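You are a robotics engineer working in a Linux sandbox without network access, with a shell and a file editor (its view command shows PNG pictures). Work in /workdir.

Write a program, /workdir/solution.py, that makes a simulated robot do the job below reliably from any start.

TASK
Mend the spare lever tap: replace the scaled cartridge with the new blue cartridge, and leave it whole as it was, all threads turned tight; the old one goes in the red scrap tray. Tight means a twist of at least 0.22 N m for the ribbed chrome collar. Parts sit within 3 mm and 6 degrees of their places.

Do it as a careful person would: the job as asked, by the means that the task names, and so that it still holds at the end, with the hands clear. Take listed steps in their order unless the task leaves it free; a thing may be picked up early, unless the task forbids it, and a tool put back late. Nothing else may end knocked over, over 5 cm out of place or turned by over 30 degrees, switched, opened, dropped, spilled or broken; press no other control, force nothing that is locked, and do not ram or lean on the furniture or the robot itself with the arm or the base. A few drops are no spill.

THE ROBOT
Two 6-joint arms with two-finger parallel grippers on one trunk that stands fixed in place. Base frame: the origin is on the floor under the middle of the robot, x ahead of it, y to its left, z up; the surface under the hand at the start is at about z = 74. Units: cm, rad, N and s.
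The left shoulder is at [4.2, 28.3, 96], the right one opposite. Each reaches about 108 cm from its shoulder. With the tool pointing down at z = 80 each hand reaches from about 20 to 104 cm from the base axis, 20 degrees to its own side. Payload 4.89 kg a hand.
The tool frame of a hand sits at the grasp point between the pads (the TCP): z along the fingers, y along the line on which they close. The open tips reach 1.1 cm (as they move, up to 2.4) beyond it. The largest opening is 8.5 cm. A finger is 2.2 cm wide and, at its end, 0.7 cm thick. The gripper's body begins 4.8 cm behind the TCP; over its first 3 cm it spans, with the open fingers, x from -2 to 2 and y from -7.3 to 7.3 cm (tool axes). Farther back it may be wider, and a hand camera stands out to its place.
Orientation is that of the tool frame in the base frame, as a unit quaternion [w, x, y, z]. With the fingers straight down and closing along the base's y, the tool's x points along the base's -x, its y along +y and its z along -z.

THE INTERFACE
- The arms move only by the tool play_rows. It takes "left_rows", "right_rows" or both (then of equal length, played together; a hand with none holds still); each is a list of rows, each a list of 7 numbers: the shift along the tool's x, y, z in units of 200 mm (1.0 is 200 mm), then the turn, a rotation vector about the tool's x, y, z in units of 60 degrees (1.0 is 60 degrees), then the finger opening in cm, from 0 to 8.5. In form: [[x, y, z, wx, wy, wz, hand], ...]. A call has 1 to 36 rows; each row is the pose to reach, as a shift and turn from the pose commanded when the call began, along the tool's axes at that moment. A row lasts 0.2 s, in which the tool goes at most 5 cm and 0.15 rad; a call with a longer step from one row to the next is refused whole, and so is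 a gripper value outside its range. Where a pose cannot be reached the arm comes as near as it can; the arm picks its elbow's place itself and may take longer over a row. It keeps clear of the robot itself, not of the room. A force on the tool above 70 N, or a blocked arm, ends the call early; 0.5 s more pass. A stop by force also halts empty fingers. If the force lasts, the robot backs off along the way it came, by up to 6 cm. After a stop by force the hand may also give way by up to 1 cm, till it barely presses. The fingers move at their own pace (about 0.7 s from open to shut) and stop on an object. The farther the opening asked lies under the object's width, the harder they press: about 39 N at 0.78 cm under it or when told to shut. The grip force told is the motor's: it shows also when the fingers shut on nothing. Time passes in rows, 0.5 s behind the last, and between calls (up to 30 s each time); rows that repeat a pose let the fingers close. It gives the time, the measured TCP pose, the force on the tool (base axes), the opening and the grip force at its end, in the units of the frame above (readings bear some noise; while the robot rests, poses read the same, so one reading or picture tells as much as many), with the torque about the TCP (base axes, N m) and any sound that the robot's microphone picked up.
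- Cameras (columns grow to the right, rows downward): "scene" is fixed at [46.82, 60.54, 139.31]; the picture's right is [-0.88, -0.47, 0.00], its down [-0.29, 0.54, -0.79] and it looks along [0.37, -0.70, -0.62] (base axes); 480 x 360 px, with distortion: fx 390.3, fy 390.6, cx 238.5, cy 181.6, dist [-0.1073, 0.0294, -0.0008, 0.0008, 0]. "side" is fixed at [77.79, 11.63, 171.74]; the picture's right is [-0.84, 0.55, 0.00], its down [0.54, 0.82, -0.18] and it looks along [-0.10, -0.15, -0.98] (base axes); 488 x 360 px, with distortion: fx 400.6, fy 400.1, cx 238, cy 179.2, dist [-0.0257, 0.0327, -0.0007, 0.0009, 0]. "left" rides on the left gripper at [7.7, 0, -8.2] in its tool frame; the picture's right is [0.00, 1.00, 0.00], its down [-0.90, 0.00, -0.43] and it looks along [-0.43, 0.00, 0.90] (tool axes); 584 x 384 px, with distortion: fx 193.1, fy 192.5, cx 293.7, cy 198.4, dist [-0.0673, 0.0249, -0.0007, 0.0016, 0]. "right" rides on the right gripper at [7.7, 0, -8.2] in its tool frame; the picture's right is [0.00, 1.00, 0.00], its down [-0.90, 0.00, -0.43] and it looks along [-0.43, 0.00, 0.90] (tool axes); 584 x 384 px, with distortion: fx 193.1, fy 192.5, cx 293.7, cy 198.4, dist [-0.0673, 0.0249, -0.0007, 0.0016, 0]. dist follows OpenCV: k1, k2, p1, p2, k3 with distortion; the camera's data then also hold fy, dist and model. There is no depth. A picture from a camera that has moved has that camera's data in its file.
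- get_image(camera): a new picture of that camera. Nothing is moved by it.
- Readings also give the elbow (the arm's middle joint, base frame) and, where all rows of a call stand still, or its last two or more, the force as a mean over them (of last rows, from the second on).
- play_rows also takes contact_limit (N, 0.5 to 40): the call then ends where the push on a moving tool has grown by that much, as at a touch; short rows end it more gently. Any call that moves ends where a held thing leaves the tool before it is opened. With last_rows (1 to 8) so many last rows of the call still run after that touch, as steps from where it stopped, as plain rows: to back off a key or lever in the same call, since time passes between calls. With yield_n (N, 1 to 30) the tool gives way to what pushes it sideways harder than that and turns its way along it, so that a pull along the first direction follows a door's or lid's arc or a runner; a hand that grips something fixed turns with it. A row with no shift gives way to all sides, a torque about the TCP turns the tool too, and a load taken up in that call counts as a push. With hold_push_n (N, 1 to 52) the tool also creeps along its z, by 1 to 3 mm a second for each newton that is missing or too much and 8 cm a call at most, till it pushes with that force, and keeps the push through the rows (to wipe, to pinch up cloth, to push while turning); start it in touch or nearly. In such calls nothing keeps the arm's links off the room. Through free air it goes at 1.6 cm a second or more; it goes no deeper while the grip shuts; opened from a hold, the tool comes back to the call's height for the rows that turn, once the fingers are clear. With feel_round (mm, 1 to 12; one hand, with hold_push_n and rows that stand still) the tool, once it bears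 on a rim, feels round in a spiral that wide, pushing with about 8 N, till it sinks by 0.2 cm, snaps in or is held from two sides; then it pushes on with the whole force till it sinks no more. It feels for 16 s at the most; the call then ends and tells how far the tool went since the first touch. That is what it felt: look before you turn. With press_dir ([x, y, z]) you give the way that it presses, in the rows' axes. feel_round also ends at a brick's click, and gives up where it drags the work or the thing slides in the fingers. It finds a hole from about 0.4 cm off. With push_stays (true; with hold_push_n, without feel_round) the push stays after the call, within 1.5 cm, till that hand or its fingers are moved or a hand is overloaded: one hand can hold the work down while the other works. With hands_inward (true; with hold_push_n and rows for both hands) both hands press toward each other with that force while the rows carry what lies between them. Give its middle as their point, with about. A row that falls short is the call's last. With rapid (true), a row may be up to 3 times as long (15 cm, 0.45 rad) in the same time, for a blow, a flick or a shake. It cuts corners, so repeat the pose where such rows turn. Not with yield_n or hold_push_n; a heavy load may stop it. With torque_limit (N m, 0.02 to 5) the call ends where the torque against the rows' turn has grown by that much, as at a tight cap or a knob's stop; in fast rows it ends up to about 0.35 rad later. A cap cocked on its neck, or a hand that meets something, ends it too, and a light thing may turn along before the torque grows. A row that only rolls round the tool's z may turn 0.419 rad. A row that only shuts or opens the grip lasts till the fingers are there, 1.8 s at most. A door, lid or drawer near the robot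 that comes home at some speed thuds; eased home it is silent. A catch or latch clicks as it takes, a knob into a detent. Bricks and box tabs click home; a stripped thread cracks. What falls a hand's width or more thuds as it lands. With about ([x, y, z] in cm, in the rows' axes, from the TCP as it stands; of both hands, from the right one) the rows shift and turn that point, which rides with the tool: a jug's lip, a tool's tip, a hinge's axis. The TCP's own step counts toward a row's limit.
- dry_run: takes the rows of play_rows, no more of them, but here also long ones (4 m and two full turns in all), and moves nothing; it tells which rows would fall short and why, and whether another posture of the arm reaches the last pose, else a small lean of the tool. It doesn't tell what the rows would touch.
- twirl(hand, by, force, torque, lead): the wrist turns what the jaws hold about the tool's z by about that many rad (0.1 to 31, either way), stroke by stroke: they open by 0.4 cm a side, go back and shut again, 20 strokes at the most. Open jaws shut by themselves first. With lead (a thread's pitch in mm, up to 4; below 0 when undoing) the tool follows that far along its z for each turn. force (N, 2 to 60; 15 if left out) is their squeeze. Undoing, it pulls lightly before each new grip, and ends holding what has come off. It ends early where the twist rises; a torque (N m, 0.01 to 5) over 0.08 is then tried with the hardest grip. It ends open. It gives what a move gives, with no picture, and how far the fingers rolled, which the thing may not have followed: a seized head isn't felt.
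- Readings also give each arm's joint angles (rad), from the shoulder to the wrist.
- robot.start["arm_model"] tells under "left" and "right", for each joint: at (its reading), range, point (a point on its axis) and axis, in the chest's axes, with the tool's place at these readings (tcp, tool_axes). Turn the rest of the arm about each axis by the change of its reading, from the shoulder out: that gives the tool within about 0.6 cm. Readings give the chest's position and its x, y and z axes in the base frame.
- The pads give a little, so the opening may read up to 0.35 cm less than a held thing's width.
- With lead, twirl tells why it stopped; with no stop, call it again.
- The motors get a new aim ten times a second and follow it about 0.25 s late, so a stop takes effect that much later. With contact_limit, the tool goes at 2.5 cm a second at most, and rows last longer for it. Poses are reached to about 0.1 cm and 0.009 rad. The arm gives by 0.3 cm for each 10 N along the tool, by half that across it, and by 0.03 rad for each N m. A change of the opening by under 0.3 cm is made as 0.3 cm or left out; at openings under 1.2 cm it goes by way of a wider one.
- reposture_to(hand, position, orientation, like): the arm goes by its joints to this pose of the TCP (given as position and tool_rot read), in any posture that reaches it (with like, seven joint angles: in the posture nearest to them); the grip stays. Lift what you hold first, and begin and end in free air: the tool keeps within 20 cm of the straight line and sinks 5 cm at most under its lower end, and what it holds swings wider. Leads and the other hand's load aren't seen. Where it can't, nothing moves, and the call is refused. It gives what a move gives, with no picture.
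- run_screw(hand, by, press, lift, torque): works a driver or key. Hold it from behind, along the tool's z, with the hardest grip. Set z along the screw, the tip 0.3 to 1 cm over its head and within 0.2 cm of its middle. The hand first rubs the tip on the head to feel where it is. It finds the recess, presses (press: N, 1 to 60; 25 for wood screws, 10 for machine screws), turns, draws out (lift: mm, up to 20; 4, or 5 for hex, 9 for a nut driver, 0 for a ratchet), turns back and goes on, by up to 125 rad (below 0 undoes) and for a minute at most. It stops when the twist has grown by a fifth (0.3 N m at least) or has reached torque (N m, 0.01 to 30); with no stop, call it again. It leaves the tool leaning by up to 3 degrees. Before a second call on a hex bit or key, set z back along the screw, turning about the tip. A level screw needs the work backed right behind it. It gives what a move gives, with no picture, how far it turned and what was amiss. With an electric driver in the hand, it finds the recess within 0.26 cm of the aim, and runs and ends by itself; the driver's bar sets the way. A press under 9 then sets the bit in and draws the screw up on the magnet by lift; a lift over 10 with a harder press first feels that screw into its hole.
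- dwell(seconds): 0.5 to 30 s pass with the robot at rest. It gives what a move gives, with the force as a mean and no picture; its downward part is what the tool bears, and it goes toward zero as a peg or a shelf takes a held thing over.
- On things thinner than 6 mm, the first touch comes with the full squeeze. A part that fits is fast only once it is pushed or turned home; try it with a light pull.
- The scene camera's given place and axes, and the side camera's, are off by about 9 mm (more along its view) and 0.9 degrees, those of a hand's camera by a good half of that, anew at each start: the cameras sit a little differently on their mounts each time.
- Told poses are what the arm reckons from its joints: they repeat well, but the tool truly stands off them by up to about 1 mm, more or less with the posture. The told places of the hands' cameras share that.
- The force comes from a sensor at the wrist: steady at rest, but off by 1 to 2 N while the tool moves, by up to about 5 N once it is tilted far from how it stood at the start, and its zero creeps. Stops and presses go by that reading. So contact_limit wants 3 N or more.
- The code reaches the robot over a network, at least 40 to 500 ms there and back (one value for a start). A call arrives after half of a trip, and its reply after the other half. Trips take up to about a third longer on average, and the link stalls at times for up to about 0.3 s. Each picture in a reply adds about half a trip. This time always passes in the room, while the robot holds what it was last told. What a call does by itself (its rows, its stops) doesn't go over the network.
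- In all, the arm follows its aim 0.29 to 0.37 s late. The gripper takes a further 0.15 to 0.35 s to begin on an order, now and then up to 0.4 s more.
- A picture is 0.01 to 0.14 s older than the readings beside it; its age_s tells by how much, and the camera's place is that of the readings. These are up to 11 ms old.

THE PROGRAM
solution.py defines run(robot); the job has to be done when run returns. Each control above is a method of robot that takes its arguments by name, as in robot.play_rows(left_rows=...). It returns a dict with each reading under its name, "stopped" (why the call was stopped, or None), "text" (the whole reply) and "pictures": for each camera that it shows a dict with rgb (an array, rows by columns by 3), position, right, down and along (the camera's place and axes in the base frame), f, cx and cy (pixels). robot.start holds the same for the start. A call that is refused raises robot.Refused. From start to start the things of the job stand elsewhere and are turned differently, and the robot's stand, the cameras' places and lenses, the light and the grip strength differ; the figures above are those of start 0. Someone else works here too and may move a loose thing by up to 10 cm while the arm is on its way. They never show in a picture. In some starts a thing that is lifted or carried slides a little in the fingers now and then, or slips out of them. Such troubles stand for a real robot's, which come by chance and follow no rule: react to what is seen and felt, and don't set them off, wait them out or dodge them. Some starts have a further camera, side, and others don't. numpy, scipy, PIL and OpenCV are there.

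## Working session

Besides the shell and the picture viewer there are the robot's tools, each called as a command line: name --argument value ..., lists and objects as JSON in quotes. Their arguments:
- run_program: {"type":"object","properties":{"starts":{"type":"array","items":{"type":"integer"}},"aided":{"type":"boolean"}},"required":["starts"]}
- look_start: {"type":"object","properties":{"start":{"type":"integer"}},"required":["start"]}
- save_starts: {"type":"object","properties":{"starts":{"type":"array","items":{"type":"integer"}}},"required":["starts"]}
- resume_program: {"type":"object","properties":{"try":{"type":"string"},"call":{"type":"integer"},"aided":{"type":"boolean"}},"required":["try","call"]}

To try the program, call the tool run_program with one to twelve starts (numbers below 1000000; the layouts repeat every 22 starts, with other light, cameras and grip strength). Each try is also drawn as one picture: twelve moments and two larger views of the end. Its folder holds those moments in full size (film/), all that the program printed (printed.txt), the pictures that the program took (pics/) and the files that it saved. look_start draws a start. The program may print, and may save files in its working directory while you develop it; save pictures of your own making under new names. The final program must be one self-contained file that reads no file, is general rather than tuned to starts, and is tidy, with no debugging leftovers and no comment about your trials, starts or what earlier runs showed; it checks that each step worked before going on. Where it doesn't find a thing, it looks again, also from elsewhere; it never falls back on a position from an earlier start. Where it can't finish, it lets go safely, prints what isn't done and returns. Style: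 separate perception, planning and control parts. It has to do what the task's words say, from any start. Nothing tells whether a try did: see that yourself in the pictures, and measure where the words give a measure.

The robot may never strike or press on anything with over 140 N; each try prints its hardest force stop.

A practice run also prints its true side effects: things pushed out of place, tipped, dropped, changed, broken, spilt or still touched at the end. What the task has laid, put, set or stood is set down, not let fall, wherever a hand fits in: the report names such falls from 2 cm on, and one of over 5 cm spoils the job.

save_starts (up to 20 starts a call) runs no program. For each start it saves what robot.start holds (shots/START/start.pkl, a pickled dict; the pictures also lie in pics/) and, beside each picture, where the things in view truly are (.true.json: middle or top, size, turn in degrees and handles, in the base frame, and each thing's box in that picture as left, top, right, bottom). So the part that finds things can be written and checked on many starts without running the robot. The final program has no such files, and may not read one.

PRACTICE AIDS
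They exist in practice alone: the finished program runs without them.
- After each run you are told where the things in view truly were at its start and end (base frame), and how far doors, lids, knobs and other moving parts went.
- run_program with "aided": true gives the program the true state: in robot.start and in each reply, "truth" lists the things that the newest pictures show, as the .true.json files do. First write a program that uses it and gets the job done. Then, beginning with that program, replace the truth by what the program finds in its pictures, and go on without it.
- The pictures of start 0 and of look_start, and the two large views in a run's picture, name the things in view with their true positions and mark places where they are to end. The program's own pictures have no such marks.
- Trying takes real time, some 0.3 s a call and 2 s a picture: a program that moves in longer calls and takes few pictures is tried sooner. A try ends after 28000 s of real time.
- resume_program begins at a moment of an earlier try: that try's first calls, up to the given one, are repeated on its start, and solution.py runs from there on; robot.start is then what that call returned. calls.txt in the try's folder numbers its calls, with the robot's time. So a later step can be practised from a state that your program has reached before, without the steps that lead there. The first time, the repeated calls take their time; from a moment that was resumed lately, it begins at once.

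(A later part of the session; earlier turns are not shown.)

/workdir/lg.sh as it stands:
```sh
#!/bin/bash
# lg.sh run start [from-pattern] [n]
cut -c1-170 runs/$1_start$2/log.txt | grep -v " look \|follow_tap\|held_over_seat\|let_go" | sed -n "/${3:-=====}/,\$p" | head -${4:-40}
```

```bash
cd /workdir && cat src/b_find.py
```

```text
SURE = 0.38


def edge_field(view, blur):
    """For each pixel, the direction of the edges about it as a vector at twice their angle, at most 1 long."""
    light = np.log(view.rgb)
    right, down = (cv2.Sobel(light, cv2.CV_32F, *order, scale=1 / 8) for order in ((1, 0), (0, 1)))
    field = np.dstack([(right ** 2 - down ** 2).sum(2), 2 * (right * down).sum(2), (right ** 2 + down ** 2).sum(2)])
    field = cv2.GaussianBlur(field, (0, 0), 0.7)
    return cv2.GaussianBlur(field[..., :2] / (field[..., 2:] + 0.06 ** 2), (0, 0), blur)


def motion_matrices(motions):
    steps = np.tile(np.eye(4), (len(motions), 1, 1))
    steps[:, :3, :3], steps[:, :3, 3] = Rotation.from_rotvec(motions[:, 3:]).as_matrix(), motions[:, :3]
    return steps


def outline_scores(shape, view, field, T, frame, motions, solids):
    """How well a picture's edges bear out a part's outline after each of many small motions."""
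    points, _, across = open_outline(shape, view, T, solids)
    if len(points) < 20:
        return np.zeros(len(motions))
    keep = np.random.default_rng(0).permutation(len(points))[:110]
    steps, (x, y) = frame @ motion_matrices(motions) @ inverse(frame), across[keep].T
    values = sample(field, view.project(points[keep] @ steps[:, :3, :3].transpose(0, 2, 1) + steps[:, None, :3, 3]))
    return np.mean(values[..., 0] * (x * x - y * y) + values[..., 1] * 2 * x * y, 1)


def spin_by_dots(shape, views, T):
    """A cartridge's pose turned about its axis till its two dots match."""
    angles = rad(np.arange(0, 360, 3))
    patch = np.vstack([circle((0, 0, 0), 0.17)[0][::2], [(0, 0, 0)]])
    scores = np.zeros(len(angles))
    for view, (dot, feature) in itertools.product(views, zip(NECK_DOTS, (redness, blueness))):
        points = np.array([apply(turn(z=angle), dot + patch) for angle in angles])
        colour, seen = colour_map(view, apply(T, points))
        seen &= shape.in_sight(points.reshape(-1, 3), apply(inverse(T), view.eye)).reshape(seen.shape)
        scores += np.mean(seen * (feature(colour) - 0.15), 1) / len(views)
    scores = ndimage.gaussian_filter1d(scores, 1.5, mode="wrap")
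    return T @ turn(z=angles[np.argmax(scores)])


def best_motions(scores, motions, spacing, count):
    """The best scoring motions that lie at least `spacing` apart."""
    chosen = []
    for _ in range(count):
        chosen.append(motions[np.argmax(scores)])
        scores = np.where(np.abs((motions - chosen[-1]) / spacing).max(1) < 1, -np.inf, scores)
    return chosen


def find_held(name, view, tool, expected, solids):
    """Pose of a part between the jaws, which may have slid and swung there, and the share of its outline seen."""
    shape = SHAPES[name]
    steady = refine(shape, [view], expected, tool, (0.03, 0.04, 0.03, 0.004, 0.004, 0.02), solids, (1.0, 0.7, 0.7))
    motions = np.array([(x, 0, z, 0, swing, 0) for x in np.arange(-1.2, 1.21, 0.12)
                        for z in np.arange(-0.6, 2.2, 0.12) for swing in np.arange(-0.24, 0.25, 0.04)])
    scores = outline_scores(shape, view, edge_field(view, 0.8), expected, tool, motions, solids)
    trials = [np.zeros(6)] + best_motions(scores, motions, (0.25, 1, 0.25, 1, 0.06, 1), 5)
    slid = max((refine(shape, [view], moved(expected, tool, motion), tool, (0.3, 0.05, 0.3, 0.015, 0.06, 0.06), solids)
                for motion in trials), key=lambda fit: fit[1])
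    return slid if slid[1] > steady[1] + 0.04 else steady


def follow_part(name, view, bench):
    """Pose of a part that stands or lies about where it was, and the share of its outline seen."""
    shape, T, solids = SHAPES[name], bench.parts[name], bench.solids(("floor", "leaflet", name))
    pivot = placed(np.eye(4), apply(T, MIDDLE[name]))
    is_round = name != LEVER and abs(T[2, 2]) > 0.8
    lean = 0.1 if is_round and name != COLLAR else 0.015
    spots = np.arange(-1.2, 1.3, 0.15)
    motions = np.array([(x, y, 0, 0, 0, yaw) for x in spots for y in spots
                        for yaw in ((0,) if is_round else np.arange(-0.24, 0.25, 0.04))])
    scores = outline_scores(shape, view, edge_field(view, 1.0), T, pivot, motions, solids)
    fits = [refine(shape, [view], moved(T, pivot, motion), pivot, (0.3, 0.3, 0.03, lean, lean, 0.1), solids)
            for motion in [np.zeros(6)] + best_motions(scores, motions, (0.4, 0.4, 1, 1, 1, 0.1), 2)]
    T, share = max(fits, key=lambda fit: fit[1])
    return fit_spin(shape, [view], T, solids) if name in (OLD, NEW) else (T, share)


def fit_spin(shape, views, T, solids):
    """Fit a cartridge once more after turning it to match its dots."""
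    T = spin_by_dots(shape, views, T)
    return refine(shape, views, T, T, (0.2, 0.2, 0.05, 0.04, 0.04, 0.1), solids, (1.2, 0.9, 0.7))


def fit_seated(name, views, bench, T):
    """Fit the height and the turn of a part that sits on the tap's axis; returns its pose and the share seen."""
    shape, solids = SHAPES[name], bench.solids(("floor", "leaflet", name))
    motions = np.array([(0, 0, z, 0, 0, yaw) for z in np.arange(-0.8, 0.81, 0.08)
                        for yaw in (np.arange(-0.3, 0.31, 0.03) if name == LEVER else (0,))])
    scores = sum(outline_scores(shape, view, edge_field(view, 0.8), T, T, motions, solids) for view in views)
    T = moved(T, T, motions[np.argmax(scores)])
    if name in (OLD, NEW):
        T = spin_by_dots(shape, views, T)
    return refine(shape, views, T, T, (0.05, 0.05, 0.15, 0.02, 0.02, 0.1), solids, (1.2, 0.9, 0.7, 0.7))


def find_on_tap(name, views, bench):
    """Pose of a part that sits, hangs or leans on the tap's top, or None."""
    solids, fields = bench.solids(("floor", "leaflet", name)), [edge_field(view, 1.2) for view in views]
    snapped = [found for rise in (0.3, 1.9, 3.5) for yaw in np.arange(24 if name == LEVER else 1) * np.pi / 12
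               for found in snap_to_edges(name, views, fields, bench.seat(name) @ pose(rise * UP, yaw * UP), solids,
                                          name != LEVER)]
    fits = [refine(SHAPES[name], views, T, T, (0.3, 0.3, 0.3, 0.1, 0.1, 0.15), solids)
            for _, T in sorted(snapped, key=lambda found: -found[0])[:6]]
    T, share = max(fits, key=lambda fit: fit[1])
    if name in (OLD, NEW):
        T, share = fit_spin(SHAPES[name], views, T, solids)
    return T if share > 0.52 else None


def smooth_level(light, region):
    """Lightness that a plain region would have all over, were nothing lying on it."""
    light, region = light[::4, ::4], region[::4, ::4]
    weight = region.astype(np.float32)
    level = np.full_like(light, np.median(light[region]) if region.any() else 0)
    for tolerance in (0.35, 0.2, 0.15):
        weight = (region * np.exp(-((light - level) / tolerance) ** 2) + 1e-6).astype(np.float32)
        level = cv2.GaussianBlur(light * weight, (0, 0), 6) / cv2.GaussianBlur(weight, (0, 0), 6)
    return level


def signs_of(name, view, bench):
    """For each pixel, how far it speaks for (1) or against (-1) a part: for its own colour, and for grey."""
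    rows, columns = view.hidden.shape
    colour = cv2.GaussianBlur(view.colour, (0, 0), 0.8)
    board = view.cover(Solid(bench.board, (*np.negative(BOARD_HALF), -0.1), (*BOARD_HALF, 0)).corners())
    table = ~view.cover(Solid(bench.board, (*np.negative(BOARD_HALF), -1.1), (*BOARD_HALF, 0)).corners(0.2))
    plate = view.cover(Solid(bench.tap, *PLATE).corners(0.15))
    tray = view.cover(Solid(bench.tray, (*np.negative(TRAY_HALF), 0), (*TRAY_HALF, TRAY_RIM)).corners(0.2))
    unknown = view.hidden > 0
    unlike = {NEW: ("leaflet", "tap", "ring"), OLD: ("leaflet",)}.get(name, ())
    for solid in bench.solids(("floor", "plate", "tray", name, *unlike)):
        unknown |= view.cover(solid.corners(0.15))

    def off(tint):
        return ramp(np.hypot(colour[..., 1] - tint[0], colour[..., 2] - tint[1]), 0.05, 0.11)

    def stands_out(region, low, high):
        level = cv2.resize(smooth_level(colour[..., 0], region & ~unknown), (columns, rows))
        return ramp(np.abs(colour[..., 0] - level), low, high)

    grey = np.where(board, np.maximum(off(BOARD_TINT), stands_out(board & ~plate & ~tray, 0.35, 0.65)), 0.5)
    grey = np.where(table, stands_out(table, 0.12, 0.35), grey)
    grey = np.where(plate, np.minimum(off(PLATE_TINT), off(BOARD_TINT)), np.where(tray, off(BOARD_TINT), grey))
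    grey = grey * (1 - redness(colour)) * (1 - blueness(colour)) * (1 - tan(colour))
    own = {NEW: blueness(colour), OLD: tan(colour)}.get(name, grey)
    return [np.where(unknown, 0, 2 * sign - 1).astype(np.float32) for sign in (own, own if name == OLD else grey)]


def cover_scores(name, views, signs, poses):
    """How well the part at each of many poses covers the pixels that speak for it."""
    shape = SHAPES[name]
    points = np.einsum("nij,kj->nki", poses[:, :3, :3], shape.patches) + poses[:, None, :3, 3]
    normals = np.einsum("nij,kj->nki", poses[:, :3, :3], shape.patch_normals)
    total = 0
    for view, (own, grey) in zip(views, signs):
        back = unit(view.eye - points)
        facing = np.maximum(np.sum(normals * back, -1), 0)
        pixels = view.project(points)
        value = sample(own, pixels)
        if name == NEW:
            value = np.where(shape.patches[:, 2] > 3.5, 0.4 * sample(grey, pixels), value)
        elif name != OLD:
            value = np.where(mirrored_rise(normals, back) < HORIZON, 0.35 * value + 0.25, value)
        total = total + 4 * np.mean(facing * value * np.all((pixels > 0) & (pixels < view.size), -1), 1)
    return total / len(views)


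def likely_places(views, signs, bench, near, reach):
    """Points on the bench or the spout over which the pictures hold most signs of a part, best first."""
    flat = grid_on(shift(*near[:2]), (-reach, -reach), (reach, reach), 0.6)
    flat[..., 2] = bench.floor(flat)
    on_spout = within(bench.tap, flat, (2, -2), (12, 2))
    places = []
    for points, allowed in ((flat, bench.on_board(flat, -16)), (flat * (1, 1, 0) + (0, 0, BOARD_Z + SPOUT[1][2]), on_spout)):
        value = np.mean([sample(np.maximum(own, 0), view.project(points + 2.2 * UP))
                         for view, (own, _) in zip(views, signs)], 0)
        value = cv2.GaussianBlur(value.astype(np.float32), (0, 0), 2.5) * allowed
        peaks = (value == ndimage.maximum_filter(value, 7)) & (value > 0.12)
        places += zip(value[peaks], points[peaks])
    return [point for _, point in sorted(places, key=lambda place: -place[0])]


def rough_poses(name, views, signs, place):
    """The best covering poses of a part around a place, for each way in which it may lie."""
    rng = np.random.default_rng(1)
    found = []
    for rest in RESTS[name]:
        rest = shift(*-apply(rest, MIDDLE[name])[:2]) @ rest
        is_round = name != LEVER and abs(rest[2, 2]) > 0.9
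        yaws = [0] if is_round else np.arange(20) * np.pi / 10
        backs = (0, 2.5, 5) if name == LEVER else (0,)
        starts = np.array([pose(place + (x, y, 0), (0, 0, yaw)) @ shift(-back) @ rest for yaw in yaws
                           for back in backs for x, y in itertools.product((-1, 0, 1), repeat=2)])
        scores = cover_scores(name, views, signs, starts)
        for _ in range(1 if is_round else 4 if name == COLLAR else 2):
            T = starts[np.argmax(scores)]
            scores[np.einsum("nij,ij->n", starts[:, :3, :3], T[:3, :3]) > 2] = -np.inf
            pivot, motion = placed(np.eye(4), apply(T, MIDDLE[name])), np.zeros(6)
            for size in (1.0, 0.7, 0.5, 0.3):
                motions = motion + size * rng.normal(size=(50, 6)) * (0.7, 0.7, 0, 0, 0, 0.15)
                values = cover_scores(name, views, signs, pivot @ motion_matrices(motions) @ inverse(pivot) @ T)
                motion = motions[np.argsort(-values)[:6]].mean(0)
            found.append((values.max(), moved(T, pivot, motion)))
    return found


def snap_to_edges(name, views, fields, T, solids, may_lean=True):
    """Search near a rough pose, level and leaning, for the poses that the edges bear out best, with their scores."""
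    is_round = name != LEVER and abs(T[2, 2]) > 0.9
    middle = apply(T, MIDDLE[name])
    pivot = pose(middle, (0, 0, np.arctan2(T[1, 0], T[0, 0]) if name == LEVER else np.arctan2(T[1, 2], T[0, 2])))
    leans = [(0, 0), (0, 0.35), (0, -0.35)]
    if is_round or name == LEVER:
        leans = [(0, 0)] + [(0.38 * np.cos(a), (0.38 if is_round else 0.2) * np.sin(a)) for a in np.arange(6) * np.pi / 3]
    spots = np.arange(-1.2, 1.3, 0.3)
    motions = np.array([(x, y, z, 0, 0, yaw) for x in spots for y in spots for z in (-0.6, 0, 0.5, 1.0)
                        for yaw in ((0,) if is_round else (-0.08, 0, 0.08) if name == LEVER else (-0.2, 0, 0.2))])
    found = []
    for lean in leans if may_lean else leans[:1]:
        leaning = moved(T, pivot, (0, 0, 0, *lean, 0))
        scores = np.mean([outline_scores(SHAPES[name], view, field, leaning, pivot, motions, solids)
                          for view, field in zip(views, fields)], 0) - 0.02 * np.abs(motions[:, 2])
        found.append((scores.max() + 0.02 * (lean == (0, 0)), moved(leaning, pivot, motions[np.argmax(scores)])))
    return found


def on_its_handle(T, bench):
    """A fallen lever's pose, pitched about its hub till its handle rests on what lies under it."""
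    pivot = pose(apply(T, MIDDLE[LEVER]), np.arctan2(T[1, 0], T[0, 0]) * UP)
    handle = SHAPES[LEVER].patches[SHAPES[LEVER].patches[:, 0] > 3]
    for pitch in np.arange(0.3, -0.4, -0.02):
        pitched = moved(T, pivot, (0, 0, 0, 0, pitch, 0))
        points = apply(pitched, handle)
        if np.all(points[:, 2] > bench.floor(points)):
            break
    return pitched


def settle_on(name, views, bench, T):
    """Fits of a loose part from a rough pose, as it is and laid flat, each with the share of its outline seen."""
    shape, solids = SHAPES[name], bench.solids(("floor", "leaflet", name))
    pivot = pose(apply(T, MIDDLE[name]), np.arctan2(T[1, 0], T[0, 0]) * UP)
    fits = [refine(shape, views, T, pivot, (0.4, 0.4, 0.4 if len(views) > 1 else 0.1, 0.12, 0.12, 0.15), solids)]
    for rest in RESTS[name]:
        up = T[:3, :3] @ rest[2, :3]
        if name != LEVER and abs(rest[2, 2]) < 0.5:
            up = unit(UP - T[2, 2] * T[:3, 2] + 1e-9)
        if up[2] > 0.88:
            flat = pivot @ pose((0, 0, 0), pivot[:3, :3].T @ -lean_of(up)) @ inverse(pivot) @ T
            flat[2, 3] = bench.floor(pivot[:3, 3]) + rest[2, 3]
            roll = pitch = 0.08 if name in (OLD, NEW) and rest is RESTS[name][0] else 0.008
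            if name == LEVER and rest is not RESTS[name][0]:
                flat, pitch = on_its_handle(flat, bench), 0.05
            fits.append(refine(shape, views, flat, pivot, (0.6, 0.6, 0.05, roll, pitch, 0.15), solids))
    return [fit_spin(shape, views, T, solids) for T, _ in fits] if name in (OLD, NEW) else fits


def find_loose(name, views, bench, near, reach):
    """Search the pictures for a part that lies about; returns its pose and the share of its outline seen."""
    signs = [signs_of(name, view, bench) for view in views]
    fields = [edge_field(view, 1.2) for view in views]
    solids = bench.solids(("floor", "leaflet", name))
    rough = [found for place in likely_places(views, signs, bench, near, reach)[:4]
             for found in rough_poses(name, views, signs, place)]
    rough.sort(key=lambda found: -found[0])
    snapped = []
    for cover, start in rough[:12]:
        if cover > 0.4 * rough[0][0] - 0.05:
            level, *leaning = snap_to_edges(name, views, fields, start, solids)
            snapped += [(score + 0.1 * cover, T) for score, T in (level, max(leaning, key=lambda found: found[0]))]
    best = -np.inf, None, 0.0
    for _, start in sorted(snapped, key=lambda found: -found[0])[:8]:
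        for is_flat, (T, share) in enumerate(settle_on(name, views, bench, start)):
            score = share + 0.2 * cover_scores(name, views, signs, T[None])[0] + 0.06 * is_flat
            best = max(best, (score, T, share), key=lambda found: found[0])
    return best[1:]
```

```bash
cd /workdir && for s in 14 17; do echo "#### $s"; ./lg.sh 022 $s "===== put the old" 75; done
```

```text
#### 14
[74 153s] ===== put the old cartridge in the scrap tray
[74 153s] old_grasp -> [81.46 -8.92 86.22] y14.3 t175.0  
[80 164s] touch 6 -> False | at [81.42 -8.91 86.22] w5.68 F[ 0.5  0.2 -0.4] Tz0.00 
[82 167s] grip old cartridge -> None | at [81.42 -8.92 86.23] w3.43 F[ 0.6 -0.1 -0.4] Tz-0.02 
[82 167s] take old cartridge -> None | at [81.42 -8.92 86.23] w3.43 F[ 0.6 -0.1 -0.4] Tz-0.02 
[84 170s] find_held old cartridge -> ([81.44 -8.9  85.03] y-179.7 t0.1, 0.649) ERR [-0.07  0.1  -0.02] tilt 0 yaw -180.0 
[85 170s] find_tray -> [81.63 10.92 75.1 ] y-0.0 t0.0  
[86 172s] INJECT old cartridge [81.45 -6.95 90.35]
[90 178s] !!!!! Dropped test drop ['scrap_old', 'go', 'glide'] [81.55 -5.29 90.25]
[93 183s]     heard: thud
[98 194s] find_on_tap old cartridge -> None  1.5s
[104 214s] find_loose old cartridge -> ([83.11  0.32 76.59] y-116.9 t61.1, 0.740) ERR [-0.14  0.09 -0.03] tilt 60 yaw -116.0 2.9s
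[110 232s] find_loose old cartridge -> ([83.15  0.35 76.58] y-133.8 t60.3, 0.738) ERR [-0.11  0.1  -0.01] tilt 60 yaw -116.0 5.1s
[110 232s] ===== put the old cartridge in the scrap tray
[110 232s] fitting_grasp old cartridge -> [83.17  1.73 78.89] y-91.0 t172.8  1.3s
[113 247s] follow_part old cartridge -> ([83.17  0.41 76.54] y-131.3 t58.6, 0.713) ERR [-0.08  0.11  0.03] tilt 60 yaw -116.0 
[117 254s] touch 6 -> False | at [83.18  1.67 78.85] w5.71 F[1.  0.1 0.6] Tz0.02 
[119 258s] grip old cartridge -> None | at [83.18  1.67 78.89] w3.43 F[0.7 0.4 0.4] Tz0.03 
[119 258s] take old cartridge -> None | at [83.18  1.67 78.89] w3.43 F[0.7 0.4 0.4] Tz0.03 
[120 260s] touch 14 -> False | at [83.19  1.68 80.16] w3.43 F[ 0.5  0.2 -1. ] Tz-0.01 
[121 260s] find_held old cartridge -> ([83.18  0.43 77.81] y-131.2 t58.6, 0.599) ERR [-0.08  0.13  0.1 ] tilt 60 yaw -117.0 
[122 260s] find_tray -> [81.23 10.12 75.1 ] y-0.0 t0.0  
[122 260s] parking old cartridge -> None  
[124 268s] find_held old cartridge -> ([ 87.99 -37.09  78.  ] y-131.1 t58.7, 0.665) ERR [0.03 0.12 0.09] tilt 60 yaw -117.0 
[126 273s] touch 3.500 -> True | at [ 87.97 -35.79  78.88] w3.43 F[-0.7 -0.1  1.2] Tz-0.02 
[129 277s] follow_part old cartridge -> ([ 87.77 -36.01  76.39] y-11.5 t59.3, 0.339) ERR [ 0.03 -0.09  1.04] tilt 90 yaw -91.0 
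[129 277s] !!!!! Trouble the old cartridge was not where it had been ['scrap_old', 'park', 'set_down', 'watch'] [ 87.97 -36.44  83.36]
[137 293s] find_loose old cartridge -> ([ 87.76 -36.3   76.85] y90.0 t89.2, 0.688) ERR [ 0.    0.05 -0.01] tilt 90 yaw -91.0 3.9s
[143 314s] find_loose old cartridge -> ([ 87.78 -36.28  76.88] y177.2 t90.6, 0.704) ERR [ 0.03  0.07 -0.05] tilt 90 yaw -91.0 6.0s
[143 314s] ===== put the old cartridge in the scrap tray
[143 314s] fitting_grasp old cartridge -> [ 87.8  -34.74  78.27] y89.1 t169.3  1.5s
[146 325s] follow_part old cartridge -> ([ 87.78 -36.26  76.89] y177.1 t91.0, 0.712) ERR [ 0.01  0.09 -0.06] tilt 90 yaw -91.0 
[150 332s] touch 6 -> False | at [ 87.82 -34.74  78.33] w5.71 F[ 0.  -0.3  0.4] Tz0.02 
[152 335s] grip old cartridge -> None | at [ 87.82 -34.76  78.28] w3.49 F[-0.2 -0.3  0.6] Tz0.01 
[152 335s] take old cartridge -> None | at [ 87.82 -34.76  78.28] w3.49 F[-0.2 -0.3  0.6] Tz0.01 
[153 337s] touch 14 -> False | at [ 87.77 -34.73  79.42] w3.49 F[-0.5 -0.4 -1.3] Tz-0.02 
[154 337s] find_held old cartridge -> ([ 87.75 -36.52  78.72] y177.0 t101.6, 0.754) ERR [-0.02 -0.23  0.11] tilt 90 yaw -91.0 
[155 337s] find_tray -> None  
[162 361s] find_tray -> [81.83 10.32 75.1 ] y-0.0 t0.0  
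[162 361s] parking old cartridge -> None  
[164 370s] find_held old cartridge -> ([ 87.5  -32.88  80.11] y34.4 t117.8, 0.691) ERR [-0.07  0.42  0.19] tilt 104 yaw -255.0 
[166 375s] touch 3.500 -> True | at [ 87.69 -34.71  78.49] w3.40 F[0.3 0.4 2.2] Tz-0.02 
[169 378s] follow_part old cartridge -> ([ 88.04 -32.49  78.35] y34.6 t116.1, 0.333) ERR [-0.11  0.18  0.11] tilt 90 yaw -260.0 
[169 378s] !!!!! Trouble the old cartridge was not where it had been ['scrap_old', 'park', 'set_down', 'watch'] [ 86.28 -35.44  82.73]
[177 395s] find_loose old cartridge -> ([ 88.34 -32.17  76.89] y-80.8 t89.2, 0.673) ERR [-0.04  0.13  0.03] tilt 90 yaw -260.0 3.5s
[183 415s] find_loose old cartridge -> ([ 88.37 -32.17  76.91] y7.9 t90.6, 0.674) ERR [-0.01  0.12 -0.02] tilt 90 yaw -260.0 6.2s
[183 415s] ===== put the old cartridge in the scrap tray
[183 415s] fitting_grasp old cartridge -> [ 88.84 -34.93  78.28] y99.7 t168.2  1.4s
[186 426s] follow_part old cartridge -> ([ 88.38 -32.18  76.89] y59.8 t90.3, 0.748) ERR [-0.01  0.11 -0.02] tilt 90 yaw -260.0 
[193 437s] touch 6 -> False | at [ 88.83 -34.92  78.3 ] w5.71 F[ 0.1 -0.2  0.2] Tz0.04 
[195 440s] grip old cartridge -> None | at [ 88.83 -34.93  78.33] w3.43 F[0.2 0.1 1.1] Tz0.03 
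[195 440s] take old cartridge -> None | at [ 88.83 -34.93  78.33] w3.43 F[0.2 0.1 1.1] Tz0.03 
[196 441s] touch 14 -> False | at [ 88.83 -34.93  79.46] w3.43 F[ 0.1  0.2 -0.8] Tz0.00 
[197 441s] find_held old cartridge -> ([ 88.37 -32.18  78.02] y59.8 t90.3, 0.688) ERR [-0.02  0.11  0.  ] tilt 90 yaw -260.0 
[198 441s] find_tray -> None  
[205 465s] find_tray -> [81.43 10.32 75.1 ] y1.5 t0.0  
[205 465s] parking old cartridge -> None  
[207 474s] find_held old cartridge -> ([ 86.32 -33.1   78.4 ] y112.3 t78.5, 0.676) ERR [-0.04  0.22 -0.09] tilt 77 yaw -232.0 
[209 478s] touch 3.500 -> True | at [ 87.59 -35.18  78.72] w3.40 F[0.4 0.1 1.9] Tz-0.02 
[212 482s] follow_part old cartridge -> ([ 86.98 -33.16  76.68] y-137.2 t81.8, 0.615) ERR [-0.05  0.06  0.22] tilt 90 yaw -226.0 
[212 482s] !!!!! Trouble the old cartridge is held in a way that does not reach the tray ['scrap_old'] [ 86.15 -35.89  82.9 ]
[212 482s] ===== put the old cartridge in the scrap tray
[212 482s] fitting_grasp old cartridge -> [ 88.65 -35.09  78.47] y130.9 t177.0  1.2s
[215 487s] follow_part old cartridge -> ([ 86.94 -33.19  76.71] y145.6 t82.2, 0.560) ERR [0.03 0.12 0.22] tilt 90 yaw -226.0 
[219 494s] touch 6 -> False | at [ 88.72 -35.06  78.47] w5.76 F[0.3 0.  0.7] Tz-0.02 
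[221 497s] grip old cartridge -> None | at [ 88.73 -35.05  78.48] w3.49 F[ 0.5 -0.1  0.6] Tz-0.02 
[221 497s] take old cartridge -> None | at [ 88.73 -35.05  78.48] w3.49 F[ 0.5 -0.1  0.6] Tz-0.02 
[222 498s] touch 14 -> False | at [ 88.71 -35.02  79.65] w3.49 F[ 0.9 -0.1 -1.2] Tz-0.03 
[223 498s] find_held old cartridge -> ([ 86.92 -33.11  78.06] y145.3 t89.6, 0.532) ERR [0.01 0.16 0.08] tilt 90 yaw -226.0 
[224 498s] find_tray -> None  
[231 522s] find_tray -> [81.43 10.32 75.1 ] y0.0 t0.0  
[231 522s] parking old cartridge -> None  
[233 530s] find_held old cartridge -> ([ 88.45 -37.34  78.2 ] y-87.7 t79.3, 0.529) ERR [-0.    0.12  0.07] tilt 80 yaw -95.0 
[235 535s] touch 3.500 -> True | at [ 87.6  -35.09  78.64] w3.43 F[0.  0.  1.6] Tz0.03 
[238 539s] follow_part old cartridge -> ([ 88.53 -36.98  76.69] y-20.9 t83.5, 0.611) ERR [-0.12  0.1   0.23] tilt 90 yaw -82.0 
#### 17
[73 153s] ===== put the old cartridge in the scrap tray
[73 153s] old_grasp -> [ 76.48 -14.06  86.15] y168.6 t180.0  
[80 167s] touch 6 -> False | at [ 76.5  -13.98  86.17] w5.68 F[ 0.4 -0.3  0.2] Tz-0.01 
[82 170s] grip old cartridge -> None | at [ 76.5  -14.    86.18] w3.44 F[0.3 0.1 0.5] Tz0.05 
[82 170s] take old cartridge -> None | at [ 76.5  -14.    86.18] w3.44 F[0.3 0.1 0.5] Tz0.05 
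[84 173s] find_held old cartridge -> ([ 76.52 -13.96  84.97] y-179.9 t0.1, 0.680) ERR [0.02 0.03 0.02] tilt 0 yaw -180.0 
[85 173s] find_tray -> [76.64  5.66 75.1 ] y0.5 t0.0  
[86 176s] INJECT old cartridge [76.62 -5.14 85.25]
[89 182s] !!!!! Dropped test drop ['scrap_old', 'go', 'glide'] [76.62 -4.16 84.24]
[97 196s] find_loose old cartridge -> ([73.55 -3.44 76.83] y-88.7 t90.0, 0.797) ERR [ 0.01 -0.01 -0.07] tilt 90 yaw -175.0 2.8s
[103 216s] find_loose old cartridge -> ([73.56 -3.47 76.9 ] y-91.6 t90.3, 0.761) ERR [ 0.02 -0.03 -0.01] tilt 90 yaw -175.0 4.9s
[103 216s] ===== put the old cartridge in the scrap tray
[103 216s] fitting_grasp old cartridge -> [70.82 -4.07 78.25] y109.8 t161.1  1.7s
[106 230s] follow_part old cartridge -> ([73.57 -3.46 76.88] y-87.8 t90.5, 0.766) ERR [ 0.03 -0.03 -0.05] tilt 90 yaw -175.0 
[111 238s] touch 6 -> False | at [70.77 -4.12 78.21] w4.48 F[-0.4 -1.   0.9] Tz-0.03 
[113 241s] grip old cartridge -> None | at [70.77 -4.07 78.2 ] w3.48 F[ 0.  -0.1  1. ] Tz0.00 
[113 241s] take old cartridge -> None | at [70.77 -4.07 78.2 ] w3.48 F[ 0.  -0.1  1. ] Tz0.00 
[114 243s] touch 14 -> False | at [70.83 -4.12 79.36] w3.48 F[-0.2  0.1 -1. ] Tz-0.02 
[115 243s] find_held old cartridge -> ([73.65 -3.5  78.04] y-87.6 t90.3, 0.645) ERR [0.01 0.02 0.03] tilt 90 yaw -174.0 
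[116 243s] find_tray -> [76.03  7.45 75.1 ] y-1.0 t0.0  
[116 243s] parking old cartridge -> None  
[118 251s] find_held old cartridge -> ([ 79.36 -39.9   78.29] y-87.6 t90.2, 0.655) ERR [ 0.02  0.02 -0.02] tilt 90 yaw -175.0 
[120 256s] touch 3.500 -> True | at [ 76.57 -40.5   78.18] w3.48 F[ 0.5 -0.5  1.2] Tz0.03 
[123 259s] follow_part old cartridge -> ([ 79.44 -40.12  76.85] y-97.2 t90.7, 0.773) ERR [ 0.    0.03 -0.09] tilt 90 yaw -175.0 
[123 259s] !!!!! Trouble the old cartridge is held in a way that does not reach the tray ['scrap_old'] [ 75.75 -41.69  82.45]
[123 259s] ===== put the old cartridge in the scrap tray
[123 259s] fitting_grasp old cartridge -> [ 76.93 -40.33  78.25] y4.8 t179.3  2.1s
[126 265s] follow_part old cartridge -> ([ 79.42 -40.13  76.83] y-93.3 t90.9, 0.779) ERR [-0.02 -0.   -0.12] tilt 90 yaw -175.0 
[133 276s] touch 6 -> False | at [ 76.95 -40.31  78.24] w5.72 F[ 0.1 -0.1  0.5] Tz0.00 
[135 279s] grip old cartridge -> None | at [ 76.97 -40.31  78.27] w3.48 F[-0.2 -0.4  3.2] Tz0.01 
[135 279s] take old cartridge -> None | at [ 76.97 -40.31  78.27] w3.48 F[-0.2 -0.4  3.2] Tz0.01 
[136 280s] touch 14 -> False | at [ 76.92 -40.32  79.37] w3.48 F[ 0.3  0.2 -0.7] Tz-0.02 
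[137 280s] find_held old cartridge -> ([ 79.38 -40.11  77.93] y-93.4 t90.9, 0.651) ERR [ 0.05  0.02 -0.02] tilt 90 yaw -175.0 
[138 280s] find_tray -> None  
[146 301s] find_tray -> [76.79  5.24 75.1 ] y-1.0 t0.0  
[146 301s] parking old cartridge -> None  
[148 308s] find_held old cartridge -> ([ 86.18 -12.87  78.31] y127.5 t89.8, 0.699) ERR [ 0.   -0.08  0.02] tilt 89 yaw 68.0 
[150 312s] touch 3.500 -> True | at [ 87.91 -11.03  78.37] w3.40 F[ 0.6 -0.1  1.4] Tz0.00 
[153 316s] follow_part old cartridge -> ([ 86.22 -12.82  76.82] y133.5 t90.4, 0.820) ERR [ 0.   -0.09 -0.1 ] tilt 90 yaw 46.0 
[153 316s] !!!!! Trouble the old cartridge is held in a way that does not reach the tray ['scrap_old'] [ 87.91 -11.05  82.87]
[153 316s] ===== put the old cartridge in the scrap tray
[153 316s] fitting_grasp old cartridge -> [ 87.93 -10.99  78.24] y46.9 t179.6  2.2s
[156 326s] follow_part old cartridge -> ([ 86.23 -12.73  76.81] y133.5 t90.3, 0.766) ERR [ 0.02 -0.01 -0.11] tilt 90 yaw 46.0 
[160 334s] touch 6 -> False | at [ 87.96 -10.93  78.15] w5.68 F[ 0.2 -0.1 -0.1] Tz0.01 
[162 336s] grip old cartridge -> None | at [ 87.95 -10.93  78.17] w3.44 F[-0.2  0.1  0.7] Tz0.01 
[162 336s] take old cartridge -> None | at [ 87.95 -10.93  78.17] w3.44 F[-0.2  0.1  0.7] Tz0.01 
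[163 338s] touch 14 -> False | at [ 87.97 -10.94  79.4 ] w3.44 F[ 0.4  0.2 -1. ] Tz0.00 
[164 338s] find_held old cartridge -> ([ 86.24 -12.74  78.03] y133.4 t90.3, 0.812) ERR [-0.06  0.08 -0.08] tilt 90 yaw 46.0 
[165 338s] find_tray -> [76.18  4.45 75.1 ] y-1.0 t0.0  
[165 338s] parking old cartridge -> None  
[167 340s] find_held old cartridge -> ([ 86.24 -12.73  78.31] y133.4 t90.2, 0.811) ERR [-0.06  0.08  0.  ] tilt 90 yaw 46.0 
[169 345s] touch 3.500 -> True | at [ 87.93 -10.96  78.18] w3.44 F[0.1 0.1 2.2] Tz0.01 
[172 349s] follow_part old cartridge -> ([ 85.52 -12.12  76.85] y131.3 t90.5, 0.700) ERR [ 0.    0.01 -0.08] tilt 90 yaw 46.0 
[172 349s] !!!!! Trouble the old cartridge is held in a way that does not reach the tray ['scrap_old'] [ 87.94 -10.97  82.66]
[172 349s] ===== put the old cartridge in the scrap tray
[172 349s] fitting_grasp old cartridge -> [ 87.23 -10.28  78.26] y47.1 t179.5  2.1s
[175 354s] follow_part old cartridge -> ([ 85.52 -12.09  76.82] y126.5 t90.1, 0.683) ERR [ 0.03  0.02 -0.09] tilt 90 yaw 46.0 
[179 362s] touch 6 -> False | at [ 87.27 -10.3   78.21] w5.68 F[-0.2  0.   0.1] Tz0.01 
[181 364s] grip old cartridge -> None | at [ 87.27 -10.3   78.21] w3.48 F[-0.2  0.1  0.3] Tz0.00 
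[181 364s] take old cartridge -> None | at [ 87.27 -10.3   78.21] w3.48 F[-0.2  0.1  0.3] Tz0.00 
[182 366s] touch 14 -> False | at [ 87.27 -10.3   79.41] w3.48 F[ 0.1  0.2 -1.4] Tz-0.02 
[183 366s] find_held old cartridge -> ([ 85.54 -12.12  78.  ] y126.6 t90.3, 0.709) ERR [-0.06 -0.01 -0.02] tilt 90 yaw 47.0 
[184 366s] find_tray -> [76.18  4.45 75.1 ] y-1.0 t0.0  
[184 366s] parking old cartridge -> None  
[186 368s] find_held old cartridge -> ([ 86.24 -12.76  78.31] y126.7 t90.2, 0.726) ERR [-0.06  0.05  0.  ] tilt 90 yaw 47.0 
[188 373s] touch 3.500 -> True | at [ 87.95 -10.95  78.23] w3.48 F[0.6 0.  1.7] Tz0.00 
[191 377s] follow_part old cartridge -> ([ 86.17 -12.71  76.83] y124.9 t90.5, 0.705) ERR [-0.05  0.02 -0.1 ] tilt 90 yaw 47.0 
[191 377s] !!!!! Trouble the old cartridge is held in a way that does not reach the tray ['scrap_old'] [ 87.94 -10.96  82.69]
[191 377s] ===== put the old cartridge in the scrap tray
[191 377s] fitting_grasp old cartridge -> [ 87.88 -10.87  78.24] y46.9 t179.5  2.3s
[194 383s] follow_part old cartridge -> ([ 86.19 -12.66  76.82] y122.3 t90.6, 0.680) ERR [-0.01  0.06 -0.11] tilt 90 yaw 47.0 
[200 392s] touch 6 -> False | at [ 87.95 -10.83  78.27] w5.72 F[-0.1 -0.2  0. ] Tz0.02 
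[202 395s] grip old cartridge -> None | at [ 87.95 -10.84  78.28] w3.48 F[-0.4 -0.1  0.1] Tz0.02 
[202 395s] take old cartridge -> None | at [ 87.95 -10.84  78.28] w3.48 F[-0.4 -0.1  0.1] Tz0.02 
[203 397s] touch 14 -> False | at [ 87.96 -10.82  79.47] w3.48 F[-0.6  0.1 -0.7] Tz0.00 
```

```bash
cd /workdir && for s in 21; do echo "#### $s"; ./lg.sh 022 $s "===== put the old" 100; done; echo "### 9"; ./lg.sh 022 9 "INJECT" 40
```

```text
#### 21
[77 173s] ===== put the old cartridge in the scrap tray
[77 173s] old_grasp -> [76.58  0.9  86.29] y22.0 t170.0  
[86 192s] touch 6 -> False | at [76.62  0.86 86.34] w5.73 F[-0.6  0.6  0.7] Tz0.00 
[88 195s] grip old cartridge -> None | at [76.6   0.9  86.38] w3.48 F[-0.2  0.3  0.8] Tz0.03 
[88 195s] take old cartridge -> None | at [76.6   0.9  86.38] w3.48 F[-0.2  0.3  0.8] Tz0.03 
[90 198s] find_held old cartridge -> ([76.59  0.86 84.95] y-179.9 t0.1, 0.643) ERR [ 0.09 -0.04  0.  ] tilt 0 yaw -180.0 
[91 198s] find_tray -> [76.97 20.72 75.1 ] y-1.5 t0.0  
[92 201s] INJECT old cartridge [76.67  7.78 86.99]
[95 207s] !!!!! Dropped test drop ['scrap_old', 'go', 'glide'] [76.78  8.78 86.  ]
[103 223s] find_loose old cartridge -> ([75.69  9.29 76.91] y164.0 t89.8, 0.681) ERR [ 0.18 -0.03  0.02] tilt 90 yaw -220.0 3.0s
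[109 245s] find_loose old cartridge -> ([75.67  9.3  76.93] y-143.0 t90.5, 0.696) ERR [ 0.15 -0.02 -0.  ] tilt 90 yaw -220.0 4.8s
[109 245s] ===== put the old cartridge in the scrap tray
[109 245s] fitting_grasp old cartridge -> [73.55 11.12 78.3 ] y-40.6 t168.2  1.1s
[112 259s] follow_part old cartridge -> ([75.65  9.32 76.9 ] y-163.3 t90.4, 0.727) ERR [ 0.13 -0.   -0.02] tilt 90 yaw -220.0 
[118 270s] touch 6 -> True | at [73.4  11.32 79.52] w5.28 F[-0.3 -0.8  1.8] Tz-0.02 
[119 272s] !!!!! Trouble the fingers met something on their way in ['scrap_old', 'fetch', 'pick', 'grip'] [72.65 11.92 83.87]
[127 290s] find_loose old cartridge -> ([75.66  9.27 76.88] y174.7 t89.1, 0.723) ERR [ 0.16 -0.02  0.03] tilt 90 yaw -220.0 3.6s
[133 312s] find_loose old cartridge -> ([75.67  9.29 76.91] y-143.0 t90.2, 0.706) ERR [ 0.15 -0.02  0.  ] tilt 90 yaw -220.0 5.7s
[133 312s] ===== put the old cartridge in the scrap tray
[133 312s] fitting_grasp old cartridge -> [73.56 11.1  78.31] y139.4 t168.6  1.3s
[136 323s] follow_part old cartridge -> ([75.67  9.31 76.77] y-148.0 t87.5, 0.688) ERR [ 0.15 -0.02  0.01] tilt 90 yaw -220.0 
[143 335s] touch 6 -> True | at [73.55 11.28 79.46] w5.28 F[ 0.  -0.2  1.6] Tz-0.01 
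[144 337s] !!!!! Trouble the fingers met something on their way in ['scrap_old', 'fetch', 'pick', 'grip'] [72.98 11.71 83.86]
[152 356s] find_loose old cartridge -> ([75.66  9.26 76.87] y174.6 t89.0, 0.735) ERR [ 0.15 -0.04  0.02] tilt 90 yaw -220.0 3.3s
[158 378s] find_loose old cartridge -> ([75.66  9.28 76.91] y-141.5 t90.3, 0.710) ERR [ 0.14 -0.04 -0.01] tilt 90 yaw -220.0 5.9s
[158 378s] ===== put the old cartridge in the scrap tray
[158 378s] fitting_grasp old cartridge -> [73.97 10.73 78.3 ] y-40.5 t169.0  1.2s
[161 394s] follow_part old cartridge -> ([75.7   9.29 76.9 ] y-137.5 t90.9, 0.659) ERR [ 0.18 -0.03 -0.04] tilt 90 yaw -220.0 
[166 403s] touch 6 -> True | at [74.1  10.69 79.01] w5.28 F[-1.4  0.2  2.3] Tz0.02 
[167 406s] !!!!! Trouble the fingers met something on their way in ['scrap_old', 'fetch', 'pick', 'grip'] [74.69 10.19 83.35]
[175 423s] find_loose old cartridge -> ([75.68  9.28 76.87] y173.4 t89.3, 0.743) ERR [ 0.17 -0.02  0.01] tilt 90 yaw -220.0 3.5s
[181 445s] find_loose old cartridge -> ([75.67  9.29 76.91] y-141.9 t90.3, 0.713) ERR [ 0.15 -0.03 -0.  ] tilt 90 yaw -220.0 5.2s
[181 445s] ===== put the old cartridge in the scrap tray
[181 445s] fitting_grasp old cartridge -> [74.18 10.56 78.23] y139.6 t157.8  1.1s
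[184 456s] follow_part old cartridge -> ([75.69  9.31 76.94] y-143.3 t90.9, 0.677) ERR [ 0.15 -0.02 -0.01] tilt 90 yaw -220.0 
[188 464s] touch 6 -> True | at [74.27 10.49 78.71] w5.28 F[ 0.2 -1.7  1.9] Tz-0.03 
[189 466s] !!!!! Trouble the fingers met something on their way in ['scrap_old', 'fetch', 'pick', 'grip'] [75.48  9.41 82.85]
[198 487s] find_loose old cartridge -> ([75.68  9.29 76.85] y174.3 t88.9, 0.721) ERR [ 0.17 -0.01  0.01] tilt 90 yaw -220.0 3.1s
[204 508s] find_loose old cartridge -> ([75.67  9.29 76.91] y-143.3 t90.1, 0.700) ERR [ 0.15 -0.03  0.01] tilt 90 yaw -220.0 4.3s
[204 508s] ===== put the old cartridge in the scrap tray
[204 508s] fitting_grasp old cartridge -> [73.7  10.98 78.1 ] y139.4 t146.2  
[207 518s] follow_part old cartridge -> ([75.61  9.29 76.89] y-74.5 t90.8, 0.746) ERR [ 0.09 -0.02 -0.05] tilt 90 yaw -220.0 
[212 527s] touch 6 -> False | at [73.64 10.99 78.06] w4.47 F[ 0.5 -0.5  0. ] Tz0.01 
[214 530s] grip old cartridge -> None | at [73.64 11.   78.05] w3.48 F[ 0.1 -0.3  0.2] Tz0.01 
[214 530s] take old cartridge -> None | at [73.64 11.   78.05] w3.48 F[ 0.1 -0.3  0.2] Tz0.01 
[215 532s] touch 14 -> False | at [73.65 10.98 79.25] w3.48 F[ 0.2 -0.5 -1.1] Tz-0.01 
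[216 532s] find_held old cartridge -> ([75.64  9.3  78.09] y-74.1 t90.7, 0.624) ERR [ 0.11 -0.03  0.05] tilt 90 yaw -220.0 
[217 532s] find_tray -> None  
[224 555s] find_tray -> [76.96 20.13 75.1 ] y-0.0 t0.0  
[224 555s] parking old cartridge -> None  
[226 562s] find_held old cartridge -> ([ 70.99 -11.8   77.63] y-80.3 t63.9, 0.631) ERR [-0.08  0.09 -0.23] tilt 66 yaw -186.0 
[228 568s] touch 3.500 -> True | at [ 69.29 -11.63  78.9 ] w3.39 F[ 0.4 -0.1  1.3] Tz0.02 
[231 572s] follow_part old cartridge -> ([ 70.87 -10.72  76.49] y-66.0 t64.4, 0.449) ERR [ 0.02 -0.61  0.91] tilt 90 yaw -207.0 
[231 572s] !!!!! Trouble the old cartridge is held in a way that does not reach the tray ['scrap_old'] [ 67.94 -12.5   83.09]
[231 572s] ===== put the old cartridge in the scrap tray
[231 572s] fitting_grasp old cartridge -> [ 69.04 -10.23  78.96] y-15.1 t165.6  1.2s
[234 581s] follow_part old cartridge -> ([ 70.06 -10.42  76.54] y53.9 t66.0, 0.439) ERR [-0.62  0.25  0.88] tilt 90 yaw -207.0 
[234 581s] !!!!! Trouble the old cartridge was not where it had been ['scrap_old', 'fetch', 'pick', 'watch'] [ 70.07 -10.58  83.33]
[242 598s] find_loose old cartridge -> ([ 70.97 -10.89  76.87] y-138.2 t90.3, 0.679) ERR [ 0.06 -0.09 -0.04] tilt 90 yaw -207.0 2.4s
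[248 619s] find_loose old cartridge -> ([ 70.96 -10.88  76.94] y-140.9 t90.8, 0.713) ERR [ 0.05 -0.09 -0.01] tilt 90 yaw -207.0 4.3s
[248 619s] ===== put the old cartridge in the scrap tray
[248 619s] fitting_grasp old cartridge -> [69.1  -9.92 78.31] y-27.2 t168.0  
[251 632s] follow_part old cartridge -> ([ 70.94 -10.91  76.87] y-136.0 t90.7, 0.755) ERR [ 0.03 -0.11 -0.06] tilt 90 yaw -207.0 
[255 640s] touch 6 -> False | at [69.04 -9.97 78.26] w5.67 F[-0.2  0.1  0.1] Tz-0.01 
[257 643s] grip old cartridge -> None | at [69.03 -9.97 78.27] w3.48 F[-0.1  0.5  0.4] Tz-0.02 
[257 643s] take old cartridge -> None | at [69.03 -9.97 78.27] w3.48 F[-0.1  0.5  0.4] Tz-0.02 
[258 645s] touch 14 -> False | at [69.03 -9.96 79.45] w3.48 F[-0.2 -0.2 -1.3] Tz-0.01 
[259 645s] find_held old cartridge -> ([ 70.95 -10.91  78.05] y-135.7 t90.7, 0.613) ERR [ 0.04 -0.12  0.02] tilt 90 yaw -207.0 
[260 645s] find_tray -> None  
[267 668s] find_tray -> [76.76 20.13 75.1 ] y-0.0 t0.0  
[267 668s] parking old cartridge -> None  
[269 675s] find_held old cartridge -> ([86.17 -3.49 78.44] y51.5 t79.4, 0.539) ERR [-0.02  0.   -0.09] tilt 79 yaw 22.0 
[271 681s] touch 3.500 -> True | at [87.21 -4.98 78.46] w3.39 F[ 0.3 -0.2  1.2] Tz0.01 
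[274 684s] follow_part old cartridge -> ([86.92 -3.49 76.69] y55.1 t80.9, 0.522) ERR [ 0.01 -0.26  0.27] tilt 90 yaw -39.0 
[274 684s] !!!!! Trouble the old cartridge is held in a way that does not reach the tray ['scrap_old'] [85.88 -5.82 82.66]
[274 684s] ===== take the hands away
### 9
[27 65s] INJECT lever [ 84.81 -12.56  86.19]
[30 71s] !!!!! Dropped test drop ['remove_lever', 'stow', 'park', 'set_down', 'go', 'glide'] [ 84.59 -13.56  85.17]
[38 86s] find_loose lever -> ([ 89.55 -18.47  78.08] y-6.9 t160.3, 0.641) ERR [-0.04 -0.09 -0.01] tilt 159 yaw 29.0 8.7s
[44 113s] find_loose lever -> ([ 89.61 -18.49  78.12] y-14.0 t158.2, 0.635) ERR [-0.03 -0.04  0.13] tilt 159 yaw 29.0 10.9s
[44 113s] ===== take the lever off
[44 113s] is_parked lever -> False  
[44 113s] turn_over lever -> None  8.2s
[44 113s] !!!!! Trouble the lever lies where it cannot be gripped ['remove_lever', 'stow', 'turn_over'] [ 89.01 -18.6   86.66]
[51 149s] find_loose lever -> ([ 89.55 -18.54  78.13] y-15.6 t159.7, 0.705) ERR [-0.07 -0.12  0.04] tilt 159 yaw 29.0 8.4s
[57 176s] find_loose lever -> ([ 89.6  -18.48  78.1 ] y-12.7 t158.6, 0.668) ERR [-0.03 -0.05  0.09] tilt 159 yaw 29.0 12.2s
[57 176s] ===== take the lever off
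[57 176s] is_parked lever -> False  
[57 176s] turn_over lever -> None  8.7s
[57 176s] !!!!! Trouble the lever lies where it cannot be gripped ['remove_lever', 'stow', 'turn_over'] [ 89.07 -18.61  86.66]
[64 213s] find_loose lever -> ([ 89.53 -18.51  78.12] y-15.9 t159.6, 0.685) ERR [-0.08 -0.09  0.04] tilt 159 yaw 29.0 8.3s
[70 239s] find_loose lever -> ([ 89.61 -18.49  78.08] y-13.7 t158.5, 0.675) ERR [-0.02 -0.04  0.07] tilt 159 yaw 29.0 13.9s
[70 239s] ===== take the lever off
[70 239s] is_parked lever -> False  
[70 239s] turn_over lever -> None  10.2s
[70 239s] !!!!! Trouble the lever lies where it cannot be gripped ['remove_lever', 'stow', 'turn_over'] [ 89.02 -18.61  86.67]
[77 280s] find_loose lever -> ([ 89.55 -18.5   78.11] y-9.9 t159.8, 0.681) ERR [-0.07 -0.08  0.04] tilt 159 yaw 29.0 10.2s
[83 308s] find_loose lever -> ([ 89.61 -18.49  78.09] y-13.9 t158.5, 0.655) ERR [-0.03 -0.04  0.08] tilt 159 yaw 29.0 13.4s
[83 308s] ===== take the lever off
[83 308s] is_parked lever -> False  
[83 308s] turn_over lever -> None  9.6s
[83 308s] !!!!! Trouble the lever lies where it cannot be gripped ['remove_lever', 'stow', 'turn_over'] [ 89.07 -18.59  86.68]
[90 348s] find_loose lever -> ([ 89.55 -18.5   78.11] y-13.5 t159.5, 0.679) ERR [-0.06 -0.08  0.05] tilt 159 yaw 29.0 9.2s
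[96 375s] find_loose lever -> ([ 89.6  -18.48  78.09] y-10.6 t159.0, 0.666) ERR [-0.03 -0.04  0.07] tilt 159 yaw 29.0 12.4s
[96 375s] ===== take the lever off
[96 375s] is_parked lever -> False  
[96 375s] turn_over lever -> None  8.4s
[96 375s] !!!!! Trouble the lever lies where it cannot be gripped ['remove_lever', 'stow', 'turn_over'] [ 89.02 -18.57  86.64]
[103 412s] find_loose lever -> ([ 89.54 -18.51  78.11] y-8.5 t160.0, 0.675) ERR [-0.07 -0.09  0.03] tilt 159 yaw 29.0 7.7s
[109 438s] find_loose lever -> ([ 89.6  -18.49  78.08] y-9.2 t158.8, 0.662) ERR [-0.03 -0.05  0.07] tilt 159 yaw 29.0 11.3s
[109 438s] ===== take the lever off
[109 438s] is_parked lever -> False  
[109 438s] turn_over lever -> None  8.3s
[109 438s] !!!!! Trouble the lever lies where it cannot be gripped ['remove_lever', 'stow', 'turn_over'] [ 88.99 -18.61  86.65]
[116 474s] find_loose lever -> ([ 89.56 -18.52  78.12] y-12.0 t160.0, 0.701) ERR [-0.05 -0.1   0.03] tilt 159 yaw 29.0 7.5s
[122 500s] find_loose lever -> ([ 89.59 -18.5   78.09] y-7.1 t159.4, 0.672) ERR [-0.03 -0.08  0.06] tilt 159 yaw 29.0 10.5s
```

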